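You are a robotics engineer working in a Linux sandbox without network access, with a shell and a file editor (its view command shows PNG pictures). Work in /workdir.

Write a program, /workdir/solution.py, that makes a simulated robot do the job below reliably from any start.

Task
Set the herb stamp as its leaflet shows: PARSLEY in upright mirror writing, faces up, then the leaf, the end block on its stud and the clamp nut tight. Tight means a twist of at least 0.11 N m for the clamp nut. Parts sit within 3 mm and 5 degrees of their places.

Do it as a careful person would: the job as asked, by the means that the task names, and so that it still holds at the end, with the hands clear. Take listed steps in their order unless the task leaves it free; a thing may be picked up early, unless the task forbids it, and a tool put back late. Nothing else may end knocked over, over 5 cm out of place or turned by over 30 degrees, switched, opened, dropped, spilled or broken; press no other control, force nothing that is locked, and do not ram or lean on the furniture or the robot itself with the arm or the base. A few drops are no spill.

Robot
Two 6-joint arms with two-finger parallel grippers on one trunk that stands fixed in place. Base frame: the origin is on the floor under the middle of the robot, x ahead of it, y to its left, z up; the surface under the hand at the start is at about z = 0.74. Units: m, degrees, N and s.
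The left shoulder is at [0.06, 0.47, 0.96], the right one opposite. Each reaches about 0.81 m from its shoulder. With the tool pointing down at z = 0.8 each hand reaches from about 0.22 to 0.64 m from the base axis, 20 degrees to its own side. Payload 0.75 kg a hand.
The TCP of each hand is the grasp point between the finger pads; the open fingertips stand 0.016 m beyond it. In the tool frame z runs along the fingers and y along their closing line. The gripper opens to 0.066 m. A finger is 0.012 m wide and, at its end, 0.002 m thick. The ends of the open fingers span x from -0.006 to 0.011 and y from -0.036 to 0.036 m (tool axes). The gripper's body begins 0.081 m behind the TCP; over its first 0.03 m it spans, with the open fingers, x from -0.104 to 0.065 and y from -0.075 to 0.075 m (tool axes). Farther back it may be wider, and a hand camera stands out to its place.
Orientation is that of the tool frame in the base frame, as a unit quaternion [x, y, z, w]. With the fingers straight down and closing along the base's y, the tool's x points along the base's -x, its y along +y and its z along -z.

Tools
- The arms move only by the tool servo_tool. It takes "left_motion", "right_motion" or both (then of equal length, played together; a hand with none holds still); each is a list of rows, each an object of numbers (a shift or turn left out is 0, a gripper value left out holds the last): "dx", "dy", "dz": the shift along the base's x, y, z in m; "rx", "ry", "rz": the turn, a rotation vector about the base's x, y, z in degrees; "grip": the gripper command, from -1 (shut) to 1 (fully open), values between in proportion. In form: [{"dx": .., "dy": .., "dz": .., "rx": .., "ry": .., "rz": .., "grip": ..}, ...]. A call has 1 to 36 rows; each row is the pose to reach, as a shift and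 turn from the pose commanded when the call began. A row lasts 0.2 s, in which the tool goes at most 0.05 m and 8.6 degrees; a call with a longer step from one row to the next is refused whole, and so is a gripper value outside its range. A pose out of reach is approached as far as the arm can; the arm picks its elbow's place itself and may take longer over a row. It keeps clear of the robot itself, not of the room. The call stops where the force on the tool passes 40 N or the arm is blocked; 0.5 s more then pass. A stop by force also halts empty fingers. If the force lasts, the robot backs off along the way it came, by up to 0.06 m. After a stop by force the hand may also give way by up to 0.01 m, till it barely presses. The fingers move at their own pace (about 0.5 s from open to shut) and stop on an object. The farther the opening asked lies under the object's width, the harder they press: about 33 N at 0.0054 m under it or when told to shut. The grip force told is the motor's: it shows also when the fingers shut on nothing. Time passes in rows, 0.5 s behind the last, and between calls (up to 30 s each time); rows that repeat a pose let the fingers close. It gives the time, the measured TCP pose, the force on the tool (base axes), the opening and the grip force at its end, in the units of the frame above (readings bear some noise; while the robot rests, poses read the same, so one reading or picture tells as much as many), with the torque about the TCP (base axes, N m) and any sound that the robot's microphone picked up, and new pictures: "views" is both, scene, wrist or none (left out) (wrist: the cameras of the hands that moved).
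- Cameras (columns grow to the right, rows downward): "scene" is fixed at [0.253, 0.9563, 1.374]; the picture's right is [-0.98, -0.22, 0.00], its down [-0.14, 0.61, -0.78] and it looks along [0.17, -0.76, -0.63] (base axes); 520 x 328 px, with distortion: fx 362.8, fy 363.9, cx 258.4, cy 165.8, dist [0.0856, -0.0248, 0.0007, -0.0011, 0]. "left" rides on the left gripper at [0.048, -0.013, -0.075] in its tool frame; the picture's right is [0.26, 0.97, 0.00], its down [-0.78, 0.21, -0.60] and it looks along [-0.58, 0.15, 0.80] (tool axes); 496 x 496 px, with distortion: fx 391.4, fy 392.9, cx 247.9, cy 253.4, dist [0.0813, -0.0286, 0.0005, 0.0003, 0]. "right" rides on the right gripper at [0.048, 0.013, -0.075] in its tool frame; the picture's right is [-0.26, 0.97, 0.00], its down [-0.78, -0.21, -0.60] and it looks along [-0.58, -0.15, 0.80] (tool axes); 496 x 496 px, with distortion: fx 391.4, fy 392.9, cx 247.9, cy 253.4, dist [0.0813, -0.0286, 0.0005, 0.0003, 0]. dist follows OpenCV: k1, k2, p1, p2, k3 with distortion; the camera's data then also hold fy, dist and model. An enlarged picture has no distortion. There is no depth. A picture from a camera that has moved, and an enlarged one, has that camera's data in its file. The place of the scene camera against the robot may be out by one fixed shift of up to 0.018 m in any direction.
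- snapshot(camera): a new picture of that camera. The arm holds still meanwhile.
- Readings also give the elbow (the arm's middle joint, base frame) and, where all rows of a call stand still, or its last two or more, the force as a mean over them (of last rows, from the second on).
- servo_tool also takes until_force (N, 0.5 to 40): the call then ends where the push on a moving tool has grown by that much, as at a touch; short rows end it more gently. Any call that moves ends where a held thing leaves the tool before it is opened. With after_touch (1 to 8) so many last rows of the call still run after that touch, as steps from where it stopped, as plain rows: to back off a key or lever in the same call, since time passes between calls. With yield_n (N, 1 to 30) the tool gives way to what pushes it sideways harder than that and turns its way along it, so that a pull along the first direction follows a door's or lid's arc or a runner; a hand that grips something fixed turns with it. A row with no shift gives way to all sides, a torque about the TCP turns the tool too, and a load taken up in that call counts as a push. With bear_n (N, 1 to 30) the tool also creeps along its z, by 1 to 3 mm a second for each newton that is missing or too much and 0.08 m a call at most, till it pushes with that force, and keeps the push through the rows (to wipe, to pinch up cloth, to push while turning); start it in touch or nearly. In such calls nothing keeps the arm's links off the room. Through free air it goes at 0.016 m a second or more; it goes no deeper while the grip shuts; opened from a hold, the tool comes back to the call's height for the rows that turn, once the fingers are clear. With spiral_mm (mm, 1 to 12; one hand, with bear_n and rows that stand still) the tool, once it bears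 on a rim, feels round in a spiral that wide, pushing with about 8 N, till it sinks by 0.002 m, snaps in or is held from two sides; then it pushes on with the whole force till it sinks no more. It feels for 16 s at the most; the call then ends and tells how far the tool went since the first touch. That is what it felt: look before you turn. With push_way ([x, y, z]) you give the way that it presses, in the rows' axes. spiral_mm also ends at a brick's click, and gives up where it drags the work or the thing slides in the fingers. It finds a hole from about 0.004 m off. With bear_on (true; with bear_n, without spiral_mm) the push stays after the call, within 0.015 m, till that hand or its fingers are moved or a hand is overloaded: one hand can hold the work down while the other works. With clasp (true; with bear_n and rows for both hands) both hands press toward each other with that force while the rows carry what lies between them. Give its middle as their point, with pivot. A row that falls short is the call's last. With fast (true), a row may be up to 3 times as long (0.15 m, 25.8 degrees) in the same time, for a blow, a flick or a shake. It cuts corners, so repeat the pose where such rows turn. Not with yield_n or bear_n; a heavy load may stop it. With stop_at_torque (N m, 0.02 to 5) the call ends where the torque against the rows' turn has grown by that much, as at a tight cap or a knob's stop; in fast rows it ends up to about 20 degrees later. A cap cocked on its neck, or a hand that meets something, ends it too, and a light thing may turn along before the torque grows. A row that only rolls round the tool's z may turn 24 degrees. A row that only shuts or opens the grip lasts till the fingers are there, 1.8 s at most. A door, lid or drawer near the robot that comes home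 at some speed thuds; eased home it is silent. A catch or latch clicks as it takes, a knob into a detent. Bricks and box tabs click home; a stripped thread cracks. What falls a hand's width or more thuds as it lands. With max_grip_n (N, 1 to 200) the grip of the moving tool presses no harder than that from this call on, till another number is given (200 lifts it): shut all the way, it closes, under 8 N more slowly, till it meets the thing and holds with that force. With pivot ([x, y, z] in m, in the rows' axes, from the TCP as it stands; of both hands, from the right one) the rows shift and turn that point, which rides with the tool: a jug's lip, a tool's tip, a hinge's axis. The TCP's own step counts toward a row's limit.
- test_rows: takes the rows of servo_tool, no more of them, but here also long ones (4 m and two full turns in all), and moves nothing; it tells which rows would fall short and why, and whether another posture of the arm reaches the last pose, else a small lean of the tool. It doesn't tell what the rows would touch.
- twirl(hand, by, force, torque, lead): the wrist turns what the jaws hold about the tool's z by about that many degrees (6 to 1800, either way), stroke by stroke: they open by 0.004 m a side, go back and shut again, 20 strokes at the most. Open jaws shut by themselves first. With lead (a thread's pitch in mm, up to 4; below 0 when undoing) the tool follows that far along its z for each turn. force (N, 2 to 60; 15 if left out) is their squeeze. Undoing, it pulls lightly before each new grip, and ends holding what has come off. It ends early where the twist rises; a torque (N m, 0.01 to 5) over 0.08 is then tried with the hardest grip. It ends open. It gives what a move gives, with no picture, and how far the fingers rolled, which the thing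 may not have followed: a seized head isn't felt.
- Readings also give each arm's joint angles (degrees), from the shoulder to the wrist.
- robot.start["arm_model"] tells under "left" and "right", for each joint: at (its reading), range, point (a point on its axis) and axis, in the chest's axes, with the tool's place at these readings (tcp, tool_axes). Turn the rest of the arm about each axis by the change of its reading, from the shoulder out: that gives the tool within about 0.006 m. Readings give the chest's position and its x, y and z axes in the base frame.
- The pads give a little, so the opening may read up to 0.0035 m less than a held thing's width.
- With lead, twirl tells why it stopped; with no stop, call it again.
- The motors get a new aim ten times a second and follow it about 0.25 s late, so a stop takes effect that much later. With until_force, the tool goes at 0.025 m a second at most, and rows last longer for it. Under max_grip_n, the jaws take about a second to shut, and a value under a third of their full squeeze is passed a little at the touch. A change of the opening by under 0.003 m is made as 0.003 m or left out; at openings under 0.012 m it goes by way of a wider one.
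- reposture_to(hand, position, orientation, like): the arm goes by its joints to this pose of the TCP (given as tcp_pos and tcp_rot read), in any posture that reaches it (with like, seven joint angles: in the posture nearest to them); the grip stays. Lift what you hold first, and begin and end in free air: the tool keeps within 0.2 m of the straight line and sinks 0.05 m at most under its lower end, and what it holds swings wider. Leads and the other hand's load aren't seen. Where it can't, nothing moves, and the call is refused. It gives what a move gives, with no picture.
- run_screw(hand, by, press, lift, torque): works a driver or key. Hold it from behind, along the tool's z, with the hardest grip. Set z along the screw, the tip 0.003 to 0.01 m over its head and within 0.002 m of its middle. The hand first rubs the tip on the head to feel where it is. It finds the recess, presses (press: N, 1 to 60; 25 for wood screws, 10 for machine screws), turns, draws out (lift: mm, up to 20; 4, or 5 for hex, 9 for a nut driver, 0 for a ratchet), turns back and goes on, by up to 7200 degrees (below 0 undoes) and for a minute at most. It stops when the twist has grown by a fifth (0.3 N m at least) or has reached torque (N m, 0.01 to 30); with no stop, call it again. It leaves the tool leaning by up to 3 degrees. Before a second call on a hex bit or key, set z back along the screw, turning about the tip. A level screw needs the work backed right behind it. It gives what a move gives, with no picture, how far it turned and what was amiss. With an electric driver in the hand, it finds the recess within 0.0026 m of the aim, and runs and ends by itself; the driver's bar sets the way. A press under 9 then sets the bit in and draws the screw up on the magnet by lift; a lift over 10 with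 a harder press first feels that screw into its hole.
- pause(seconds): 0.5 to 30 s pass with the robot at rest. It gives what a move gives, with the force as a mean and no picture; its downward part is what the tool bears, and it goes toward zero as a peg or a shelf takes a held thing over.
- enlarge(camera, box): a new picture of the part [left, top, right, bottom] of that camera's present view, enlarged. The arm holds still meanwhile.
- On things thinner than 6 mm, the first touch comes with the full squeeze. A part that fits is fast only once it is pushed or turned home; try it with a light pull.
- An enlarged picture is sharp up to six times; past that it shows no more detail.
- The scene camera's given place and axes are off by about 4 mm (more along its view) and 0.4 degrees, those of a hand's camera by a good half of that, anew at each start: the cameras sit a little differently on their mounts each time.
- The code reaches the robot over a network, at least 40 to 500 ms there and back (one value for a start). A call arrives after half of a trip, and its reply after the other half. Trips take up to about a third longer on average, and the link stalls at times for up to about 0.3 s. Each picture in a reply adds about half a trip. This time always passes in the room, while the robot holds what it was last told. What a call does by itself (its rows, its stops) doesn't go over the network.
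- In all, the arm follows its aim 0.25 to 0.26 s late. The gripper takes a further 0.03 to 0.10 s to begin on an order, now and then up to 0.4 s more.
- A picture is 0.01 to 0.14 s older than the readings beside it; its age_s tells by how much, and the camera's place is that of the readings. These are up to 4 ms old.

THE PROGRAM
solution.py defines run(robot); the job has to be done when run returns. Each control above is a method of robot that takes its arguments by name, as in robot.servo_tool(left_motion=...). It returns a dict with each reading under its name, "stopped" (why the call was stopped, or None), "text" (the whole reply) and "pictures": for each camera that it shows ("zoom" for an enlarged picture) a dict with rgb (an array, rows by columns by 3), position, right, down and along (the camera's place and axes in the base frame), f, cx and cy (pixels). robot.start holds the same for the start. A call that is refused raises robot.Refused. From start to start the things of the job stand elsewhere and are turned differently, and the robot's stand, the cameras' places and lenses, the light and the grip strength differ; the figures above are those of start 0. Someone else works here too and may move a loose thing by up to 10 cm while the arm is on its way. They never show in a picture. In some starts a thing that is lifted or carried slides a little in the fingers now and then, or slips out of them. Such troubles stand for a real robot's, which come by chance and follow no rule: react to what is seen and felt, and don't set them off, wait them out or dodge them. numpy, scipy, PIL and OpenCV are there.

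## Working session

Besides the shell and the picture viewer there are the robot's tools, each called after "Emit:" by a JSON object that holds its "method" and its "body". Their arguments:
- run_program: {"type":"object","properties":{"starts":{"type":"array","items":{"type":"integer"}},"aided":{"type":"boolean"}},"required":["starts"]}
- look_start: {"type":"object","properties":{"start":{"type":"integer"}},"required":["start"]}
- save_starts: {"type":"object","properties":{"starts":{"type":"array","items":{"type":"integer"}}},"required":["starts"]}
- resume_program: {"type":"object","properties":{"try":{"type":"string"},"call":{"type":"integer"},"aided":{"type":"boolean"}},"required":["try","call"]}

Start 0 reads:
time_s: 0.0
left_tcp_pos: [0.4311, 0.3683, 0.9836]
left_tcp_rot: [0.001, 1.0, 0.003, -0.01]
left_wrist_force: [0.4, -0.5, 0.5]
left_torque: [0.01, 0.0, -0.02]
left_gripper_width: 0.066
left_grasp_force: 0.0
left_joint angles: [15.3, 7.2, 0.0, 95.7, 0.0, 78.4, 15.2]
left_elbow: [0.1528, 0.4448, 1.2499]
right_tcp_pos: [0.3448, -0.0698, 1.0145]
right_tcp_rot: [-0.004, 1.0, -0.01, -0.008]
right_wrist_force: [0.9, 0.7, -0.3]
right_torque: [-0.01, -0.02, -0.01]
right_gripper_width: 0.066
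right_grasp_force: 0.1
right_joint angles: [54.5, 28.8, 0.0, 57.3, 0.1, 95.3, 54.1]
right_elbow: [0.174, -0.3101, 1.1941]
chest position: [-0.0001, 0.0001, 0.9601]
chest axes: [[1.0, 0.0004, 0.0], [-0.0004, 1.0, 0.0], [0.0, 0.0, 1.0]]
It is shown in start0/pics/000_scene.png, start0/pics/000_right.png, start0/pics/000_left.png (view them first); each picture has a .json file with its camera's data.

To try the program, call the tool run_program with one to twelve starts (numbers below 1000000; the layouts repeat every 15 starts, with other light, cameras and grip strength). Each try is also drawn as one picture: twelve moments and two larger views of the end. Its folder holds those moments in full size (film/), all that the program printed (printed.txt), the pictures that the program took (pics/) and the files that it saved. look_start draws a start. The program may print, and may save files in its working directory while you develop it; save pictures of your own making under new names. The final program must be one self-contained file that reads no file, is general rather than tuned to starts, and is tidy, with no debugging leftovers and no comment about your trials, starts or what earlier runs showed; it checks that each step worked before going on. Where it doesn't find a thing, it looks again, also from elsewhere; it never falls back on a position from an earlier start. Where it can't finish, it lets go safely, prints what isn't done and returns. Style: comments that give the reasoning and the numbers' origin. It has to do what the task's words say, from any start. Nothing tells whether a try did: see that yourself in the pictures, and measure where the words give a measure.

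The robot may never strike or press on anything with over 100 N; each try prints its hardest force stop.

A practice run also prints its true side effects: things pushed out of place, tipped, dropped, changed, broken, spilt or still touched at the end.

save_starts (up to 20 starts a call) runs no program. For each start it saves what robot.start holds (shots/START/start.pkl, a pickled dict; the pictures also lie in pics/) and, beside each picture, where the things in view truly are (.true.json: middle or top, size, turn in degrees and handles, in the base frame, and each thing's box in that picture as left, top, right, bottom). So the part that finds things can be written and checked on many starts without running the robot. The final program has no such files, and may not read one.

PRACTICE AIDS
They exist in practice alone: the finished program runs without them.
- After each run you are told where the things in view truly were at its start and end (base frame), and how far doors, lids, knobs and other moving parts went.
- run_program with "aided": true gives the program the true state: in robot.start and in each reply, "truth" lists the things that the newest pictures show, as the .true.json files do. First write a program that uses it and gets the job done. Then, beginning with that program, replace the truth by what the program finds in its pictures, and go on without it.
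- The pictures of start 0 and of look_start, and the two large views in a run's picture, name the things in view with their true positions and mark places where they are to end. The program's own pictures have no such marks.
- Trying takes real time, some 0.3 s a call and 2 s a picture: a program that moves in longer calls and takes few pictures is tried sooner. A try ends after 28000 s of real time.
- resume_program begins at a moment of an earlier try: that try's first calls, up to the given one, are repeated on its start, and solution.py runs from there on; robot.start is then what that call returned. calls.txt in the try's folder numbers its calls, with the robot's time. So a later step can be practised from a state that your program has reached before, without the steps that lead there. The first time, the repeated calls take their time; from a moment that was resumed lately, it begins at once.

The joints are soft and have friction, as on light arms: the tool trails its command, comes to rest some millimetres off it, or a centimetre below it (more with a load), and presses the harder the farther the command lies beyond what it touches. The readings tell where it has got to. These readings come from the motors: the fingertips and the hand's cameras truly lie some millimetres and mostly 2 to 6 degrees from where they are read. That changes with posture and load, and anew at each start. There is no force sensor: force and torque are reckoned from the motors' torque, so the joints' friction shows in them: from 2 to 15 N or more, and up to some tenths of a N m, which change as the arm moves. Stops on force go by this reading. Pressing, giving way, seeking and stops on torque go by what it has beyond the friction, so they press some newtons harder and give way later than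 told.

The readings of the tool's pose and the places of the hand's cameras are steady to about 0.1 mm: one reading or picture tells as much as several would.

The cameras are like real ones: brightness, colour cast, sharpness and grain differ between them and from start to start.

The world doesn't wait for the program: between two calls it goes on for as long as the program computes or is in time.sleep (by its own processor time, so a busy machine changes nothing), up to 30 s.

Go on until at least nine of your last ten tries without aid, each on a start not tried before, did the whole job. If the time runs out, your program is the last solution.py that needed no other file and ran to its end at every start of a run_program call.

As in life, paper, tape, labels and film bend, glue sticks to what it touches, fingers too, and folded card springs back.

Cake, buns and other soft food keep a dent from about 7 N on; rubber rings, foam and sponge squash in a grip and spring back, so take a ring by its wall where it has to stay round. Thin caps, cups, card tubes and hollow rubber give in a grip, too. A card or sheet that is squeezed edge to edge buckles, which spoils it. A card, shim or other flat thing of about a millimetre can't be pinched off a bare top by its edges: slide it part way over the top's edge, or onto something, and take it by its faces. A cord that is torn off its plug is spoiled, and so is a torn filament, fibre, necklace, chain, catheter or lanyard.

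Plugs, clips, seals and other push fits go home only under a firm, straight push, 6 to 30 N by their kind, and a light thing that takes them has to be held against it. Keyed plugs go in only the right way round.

```bash
cd /workdir; ls -laR . | head -50; for f in start0/pics/*.json; do echo $f; cat $f; echo; done; nproc; free -g; python3 -c "import cv2, scipy, numpy; print(cv2.__version__, scipy.__version__, numpy.__version__)"; pip list 2>/dev/null
```

```text
.:
total 16
drwxr-xr-x  4 agent agent 4096 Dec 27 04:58 .
drwxr-xr-x 22 root  root  4096 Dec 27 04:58 ..
drwxr-xr-x  2 agent agent 4096 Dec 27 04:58 pics
drwxr-xr-x  3 agent agent 4096 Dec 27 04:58 start0

./pics:
total 8
drwxr-xr-x 2 agent agent 4096 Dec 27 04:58 .
drwxr-xr-x 4 agent agent 4096 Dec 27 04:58 ..

./start0:
total 12
drwxr-xr-x 3 agent agent 4096 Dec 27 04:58 .
drwxr-xr-x 4 agent agent 4096 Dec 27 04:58 ..
drwxr-xr-x 2 agent agent 4096 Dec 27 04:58 pics

./start0/pics:
total 1012
drwxr-xr-x 2 agent agent   4096 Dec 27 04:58 .
drwxr-xr-x 3 agent agent   4096 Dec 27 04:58 ..
-rw-r--r-- 1 agent agent    276 Jan  1  1970 000_left.json
-rw-r--r-- 1 agent agent 367984 Jan  1  1970 000_left.png
-rw-r--r-- 1 agent agent    278 Jan  1  1970 000_right.json
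-rw-r--r-- 1 agent agent 358806 Jan  1  1970 000_right.png
-rw-r--r-- 1 agent agent    275 Jan  1  1970 000_scene.json
-rw-r--r-- 1 agent agent 282733 Jan  1  1970 000_scene.png
start0/pics/000_left.json
{"position": [0.3844, 0.3576, 1.0598], "right": [-0.2538, 0.9672, 0.0092], "down": [0.7882, 0.2014, 0.5815], "along": [0.5606, 0.1549, -0.8134], "f": 391.4, "cx": 247.9, "cy": 253.4, "fy": 392.9, "dist": [0.0813, -0.0286, 0.0005, 0.0003, 0], "model": "radial", "age_s": 0.052}
start0/pics/000_right.json
{"position": [0.2976, -0.0562, 1.0902], "right": [0.2488, 0.9683, -0.0239], "down": [0.7862, -0.1875, 0.5887], "along": [0.5656, -0.1653, -0.808], "f": 391.4, "cx": 247.9, "cy": 253.4, "fy": 392.9, "dist": [0.0813, -0.0286, 0.0005, 0.0003, 0], "model": "radial", "age_s": 0.025}
start0/pics/000_scene.json
{"position": [0.253, 0.9563, 1.374], "right": [-0.9763, -0.2164, 0.0], "down": [-0.136, 0.6135, -0.7779], "along": [0.1683, -0.7595, -0.6284], "f": 362.8, "cx": 258.4, "cy": 165.8, "fy": 363.9, "dist": [0.0856, -0.0248, 0.0007, -0.0011, 0], "model": "radial", "age_s": 0.076}
2
               total        used        free      shared  buff/cache   available
Mem:               3           0           3           0           0           3
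Swap:              0           0           0
4.12.0 1.16.1 2.3.5
```

View /workdir/start0/pics/000_scene.png

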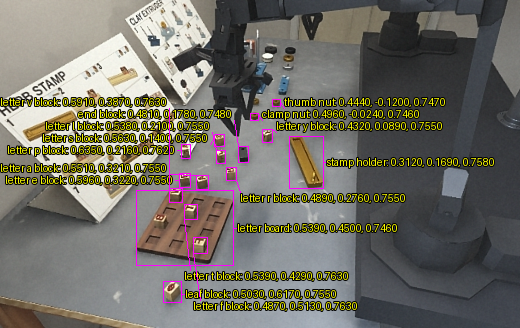

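View /workdir/start0/pics/000_right.png

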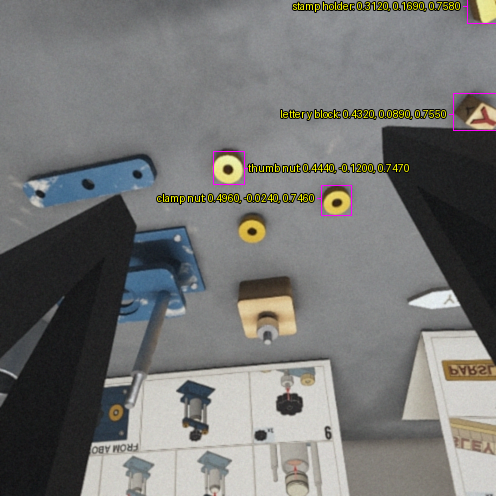

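View /workdir/start0/pics/000_left.png

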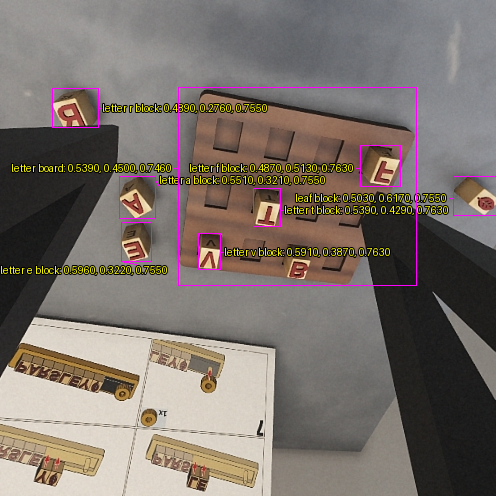

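Emit:
{"method": "save_starts", "body": {"starts": [0,1,2,3,4,5,6,7,8,9,10,11,12,13,14]}}

```text
shots/0: start.pkl, pics/000_scene.true.json, pics/000_right.true.json, pics/000_left.true.json
shots/1: start.pkl, pics/000_scene.true.json, pics/000_right.true.json, pics/000_left.true.json
shots/2: start.pkl, pics/000_scene.true.json, pics/000_right.true.json, pics/000_left.true.json
shots/3: start.pkl, pics/000_scene.true.json, pics/000_right.true.json, pics/000_left.true.json
shots/4: start.pkl, pics/000_scene.true.json, pics/000_right.true.json, pics/000_left.true.json
shots/5: start.pkl, pics/000_scene.true.json, pics/000_right.true.json, pics/000_left.true.json
shots/6: start.pkl, pics/000_scene.true.json, pics/000_right.true.json, pics/000_left.true.json
shots/7: start.pkl, pics/000_scene.true.json, pics/000_right.true.json, pics/000_left.true.json
shots/8: start.pkl, pics/000_scene.true.json, pics/000_right.true.json, pics/000_left.true.json
shots/9: start.pkl, pics/000_scene.true.json, pics/000_right.true.json, pics/000_left.true.json
shots/10: start.pkl, pics/000_scene.true.json, pics/000_right.true.json, pics/000_left.true.json
shots/11: start.pkl, pics/000_scene.true.json, pics/000_right.true.json, pics/000_left.true.json
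shots/12: start.pkl, pics/000_scene.true.json, pics/000_right.true.json, pics/000_left.true.json
shots/13: start.pkl, pics/000_scene.true.json, pics/000_right.true.json, pics/000_left.true.json
shots/14: start.pkl, pics/000_scene.true.json, pics/000_right.true.json, pics/000_left.true.json
```

Emit:
{"method": "look_start", "body": {"start": 1}}

```text
time_s: 0.0
left_tcp_pos: [0.4023, 0.2848, 1.0128]
left_tcp_rot: [0.001, 1.0, 0.004, -0.008]
left_wrist_force: [0.2, -0.5, 0.4]
left_torque: [-0.02, -0.02, -0.02]
left_gripper_width: 0.066
left_grasp_force: 0.0
left_joint angles: [28.4, 7.0, 0.0, 90.3, 0.1, 83.8, 28.2]
left_elbow: [0.144, 0.425, 1.2511]
right_tcp_pos: [0.342, -0.0816, 0.9836]
right_tcp_rot: [-0.003, 1.0, -0.009, -0.007]
right_wrist_force: [0.0, 0.3, -0.2]
right_torque: [0.01, 0.0, 0.0]
right_gripper_width: 0.066
right_grasp_force: 0.1
right_joint angles: [54.0, 26.1, 0.0, 67.8, 0.1, 87.5, 53.5]
right_elbow: [0.1691, -0.3199, 1.2029]
chest position: [-0.0, -0.0001, 0.9601]
chest axes: [[1.0, 0.0004, 0.0], [-0.0004, 1.0, 0.0], [0.0, 0.0, 1.0]]
pictures: runs/002_start1/pics/000_scene.png, runs/002_start1/pics/000_right.png, runs/002_start1/pics/000_left.png
```

```bash
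cd /workdir; ls -R shots/0; cat shots/0/pics/000_scene.true.json; echo; python3 -c "
import pickle
d=pickle.load(open('shots/0/start.pkl','rb'))
for k,v in d.items():
    if k=='pictures':
        for c,p in v.items(): print(c,{a:(b if a!='rgb' else b.shape) for a,b in p.items()})
    else: print(k,repr(v))
"
```

```text
shots/0:
pics
start.pkl

shots/0/pics:
000_left.json
000_left.png
000_left.true.json
000_right.json
000_right.png
000_right.true.json
000_scene.json
000_scene.png
000_scene.true.json
{"time_s": 0.0, "things": [{"name": "stamp holder", "centre": [0.312, 0.169, 0.758], "size": [0.206, 0.038, 0.035], "yaw": -68.0, "tilt": 0, "foot_top_z": [0.74, 0.775], "box": [289, 136, 323, 188]}, {"name": "letter e block", "centre": [0.596, 0.322, 0.755], "size": [0.017, 0.022, 0.03], "yaw": 114.0, "tilt": 0, "foot_top_z": [0.74, 0.769], "box": [179, 173, 190, 187]}, {"name": "letter s block", "centre": [0.563, 0.14, 0.755], "size": [0.017, 0.022, 0.03], "yaw": 133.0, "tilt": 0, "foot_top_z": [0.74, 0.769], "box": [214, 134, 224, 146]}, {"name": "letter a block", "centre": [0.551, 0.321, 0.755], "size": [0.017, 0.022, 0.03], "yaw": -51.0, "tilt": 0, "foot_top_z": [0.74, 0.769], "box": [196, 175, 208, 189]}, {"name": "letter p block", "centre": [0.635, 0.216, 0.762], "size": [0.017, 0.022, 0.03], "yaw": -150.0, "tilt": 0, "foot_top_z": [0.747, 0.776], "box": [181, 144, 190, 158]}, {"name": "leaf block", "centre": [0.503, 0.617, 0.755], "size": [0.017, 0.022, 0.03], "yaw": -22.0, "tilt": 0, "foot_top_z": [0.74, 0.769], "box": [163, 281, 181, 302]}, {"name": "letter y block", "centre": [0.432, 0.089, 0.755], "size": [0.017, 0.022, 0.03], "yaw": 146.0, "tilt": 0, "foot_top_z": [0.74, 0.769], "box": [262, 129, 272, 142]}, {"name": "letter r block", "centre": [0.489, 0.276, 0.755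], "size": [0.017, 0.022, 0.03], "yaw": 113.0, "tilt": 0, "foot_top_z": [0.74, 0.769], "box": [226, 167, 236, 180]}, {"name": "letter l block", "centre": [0.538, 0.21, 0.755], "size": [0.017, 0.022, 0.03], "yaw": -138.0, "tilt": 0, "foot_top_z": [0.74, 0.769], "box": [216, 150, 225, 163]}, {"name": "end block", "centre": [0.481, 0.178, 0.748], "size": [0.052, 0.022, 0.016], "yaw": 108.0, "tilt": 0, "foot_top_z": [0.74, 0.756], "box": [238, 146, 248, 162]}, {"name": "clamp nut", "centre": [0.496, -0.024, 0.746], "size": [0.026, 0.026, 0.012], "yaw": -22.0, "tilt": 0, "foot_top_z": [0.74, 0.752], "box": [250, 113, 258, 120]}, {"name": "letter t block", "centre": [0.539, 0.429, 0.763], "size": [0.017, 0.022, 0.03], "yaw": -90.0, "tilt": 0, "foot_top_z": [0.748, 0.777], "box": [184, 204, 197, 219]}, {"name": "letter f block", "centre": [0.487, 0.513, 0.763], "size": [0.017, 0.022, 0.03], "yaw": -90.0, "tilt": 0, "foot_top_z": [0.748, 0.777], "box": [193, 237, 207, 253]}, {"name": "letter board", "centre": [0.539, 0.45, 0.746], "size": [0.176, 0.16, 0.013], "yaw": -90.0, "tilt": 0, "foot_top_z": [0.74, 0.753], "box": [136, 190, 233, 265]}, {"name": "letter v block", "centre": [0.591, 0.387, 0.763], "size": [0.017, 0.022, 0.03], "yaw": -90.0, "tilt": 0, "foot_top_z": [0.748, 0.777], "box": [169, 188, 182, 202]}, {"name": "thumb nut", "centre": [0.444, -0.12, 0.747], "size": [0.028, 0.028, 0.015], "yaw": -90.0, "tilt": 0, "foot_top_z": [0.74, 0.755], "box": [272, 99, 280, 106]}]}
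stopped None
text 'time_s: 0.0\nleft_tcp_pos: [0.4311, 0.3683, 0.9836]\nleft_tcp_rot: [0.001, 1.0, 0.003, -0.01]\nleft_wrist_force: [0.4, -0.5, 0.5]\nleft_torque: [0.01, 0.0, -0.02]\nleft_gripper_width: 0.066\nleft_grasp_force: 0.0\nleft_joint angles: [15.3, 7.2, 0.0, 95.7, 0.0, 78.4, 15.2]\nleft_elbow: [0.1528, 0.4448, 1.2499]\nright_tcp_pos: [0.3448, -0.0698, 1.0145]\nright_tcp_rot: [-0.004, 1.0, -0.01, -0.008]\nright_wrist_force: [0.9, 0.7, -0.3]\nright_torque: [-0.01, -0.02, -0.01]\nright_gripper_width: 0.066\nright_grasp_force: 0.1\nright_joint angles: [54.5, 28.8, 0.0, 57.3, 0.1, 95.3, 54.1]\nright_elbow: [0.174, -0.3101, 1.1941]\nchest position: [-0.0001, 0.0001, 0.9601]\nchest axes: [[1.0, 0.0004, 0.0], [-0.0004, 1.0, 0.0], [0.0, 0.0, 1.0]]'
time_s 0.0
left_tcp_pos [0.4311, 0.3683, 0.9836]
left_tcp_rot [0.001, 1.0, 0.003, -0.01]
left_wrist_force [0.4, -0.5, 0.5]
left_torque [0.01, 0.0, -0.02]
left_gripper_width 0.066
left_grasp_force 0.0
left_joint angles [15.3, 7.2, 0.0, 95.7, 0.0, 78.4, 15.2]
left_elbow [0.1528, 0.4448, 1.2499]
right_tcp_pos [0.3448, -0.0698, 1.0145]
right_tcp_rot [-0.004, 1.0, -0.01, -0.008]
right_wrist_force [0.9, 0.7, -0.3]
right_torque [-0.01, -0.02, -0.01]
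right_gripper_width 0.066
right_grasp_force 0.1
right_joint angles [54.5, 28.8, 0.0, 57.3, 0.1, 95.3, 54.1]
right_elbow [0.174, -0.3101, 1.1941]
chest position [-0.0001, 0.0001, 0.9601]
chest axes [[1.0, 0.0004, 0.0], [-0.0004, 1.0, 0.0], [0.0, 0.0, 1.0]]
scene {'position': array([0.253 , 0.9563, 1.374 ]), 'right': array([-0.9763, -0.2164,  0.    ]), 'down': array([-0.136 ,  0.6135, -0.7779]), 'along': array([ 0.1683, -0.7595, -0.6284]), 'f': 362.8, 'cx': 258.4, 'cy': 165.8, 'fy': 363.9, 'dist': array([ 0.0856, -0.0248,  0.0007, -0.0011,  0.    ]), 'model': 'radial', 'age_s': 0.076, 'rgb': (328, 520, 3)}
right {'position': array([ 0.2976, -0.0562,  1.0902]), 'right': array([ 0.2488,  0.9683, -0.0239]), 'down': array([ 0.7862, -0.1875,  0.5887]), 'along': array([ 0.5656, -0.1653, -0.808 ]), 'f': 391.4, 'cx': 247.9, 'cy': 253.4, 'fy': 392.9, 'dist': array([ 0.0813, -0.0286,  0.0005,  0.0003,  0.    ]), 'model': 'radial', 'age_s': 0.025, 'rgb': (496, 496, 3)}
left {'position': array([0.3844, 0.3576, 1.0598]), 'right': array([-0.2538,  0.9672,  0.0092]), 'down': array([0.7882, 0.2014, 0.5815]), 'along': array([ 0.5606,  0.1549, -0.8134]), 'f': 391.4, 'cx': 247.9, 'cy': 253.4, 'fy': 392.9, 'dist': array([ 0.0813, -0.0286,  0.0005,  0.0003,  0.    ]), 'model': 'radial', 'age_s': 0.052, 'rgb': (496, 496, 3)}
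arm_model {'left': {'at': [15.32, 7.17, 0.0, 95.69, 0.04, 78.37, 15.16], 'range': [[-175.0, 175.0], [-104.0, 70.0], [0.0, 0.0], [2.0, 178.0], [-175.0, 175.0], [-105.0, 126.0], [-175.0, 175.0]], 'point': [[0.06, 0.47, -0.048], [0.06, 0.47, 0.0], [0.06, 0.47, 0.0], [0.1531, 0.4445, 0.2902], [0.3412, 0.393, 0.2457], [0.4352, 0.3672, 0.2234], [0.433, 0.3678, 0.1187]], 'axis': [[0.0, 0.0, -1.0], [0.2642, 0.9645, 0.0], [0.0, 0.0, 0.0], [0.2642, 0.9645, 0.0], [-0.9403, 0.2576, 0.2226], [0.264, 0.9645, -0.0006], [0.0209, -0.0051, 0.9998]], 'slides': [False, False, False, False, False, False, False], 'tcp': [0.4311, 0.3682, 0.0237], 'tool_axes': [[-0.9998, 0.0018, 0.0201], [0.002, 1.0, 0.005], [-0.0201, 0.0051, -0.9998]]}, 'right': {'at': [54.54, 28.82, 0.0, 57.34, 0.1, 95.3, 54.06], 'range': [[-175.0, 175.0], [-104.0, 70.0], [0.0, 0.0], [2.0, 178.0], [-175.0, 175.0], [-105.0, 126.0], [-175.0, 175.0]], 'point': [[0.06, -0.47, -0.0481], [0.06, -0.47, 0.0], [0.06, -0.47, 0.0], [0.1742, -0.3097, 0.2341], [0.2899, -0.1472, 0.2476], [0.3478, -0.0659, 0.2543], [0.3461, -0.068, 0.1496]], 'axis': [[0.0, 0.0, 1.0], [-0.8145, 0.5802, 0.0], [0.0, 0.0, 0.0], [-0.8145, 0.5802, 0.0], [0.5789, 0.8127, 0.0671], [-0.8146, 0.5801, 0.0017], [-0.0161, -0.0196, -0.9997]], 'slides': [False, False, False, False, False, False, False], 'tcp': [0.3447, -0.0698, 0.0546], 'tool_axes': [[-0.9999, -0.0075, 0.0155], [-0.0078, 0.9998, -0.0195], [-0.0153, -0.0196, -0.9997]]}}
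```

```bash
cd /workdir; mkdir -p tmp; python3 -c "
import cv2,numpy as np
ims=[cv2.imread(f'shots/{i}/pics/000_scene.png') for i in range(15)]
print([i.shape for i in ims])
ims=[cv2.resize(i,(520,328)) for i in ims]
rows=[np.hstack(ims[i*3:i*3+3]) for i in range(5)]
cv2.imwrite('tmp/all_scene.png',np.vstack(rows))
"
```

```text
[(328, 520, 3), (328, 520, 3), (328, 520, 3), (328, 520, 3), (328, 520, 3), (328, 520, 3), (328, 520, 3), (328, 520, 3), (328, 520, 3), (328, 520, 3), (328, 520, 3), (328, 520, 3), (328, 520, 3), (328, 520, 3), (328, 520, 3)]
```

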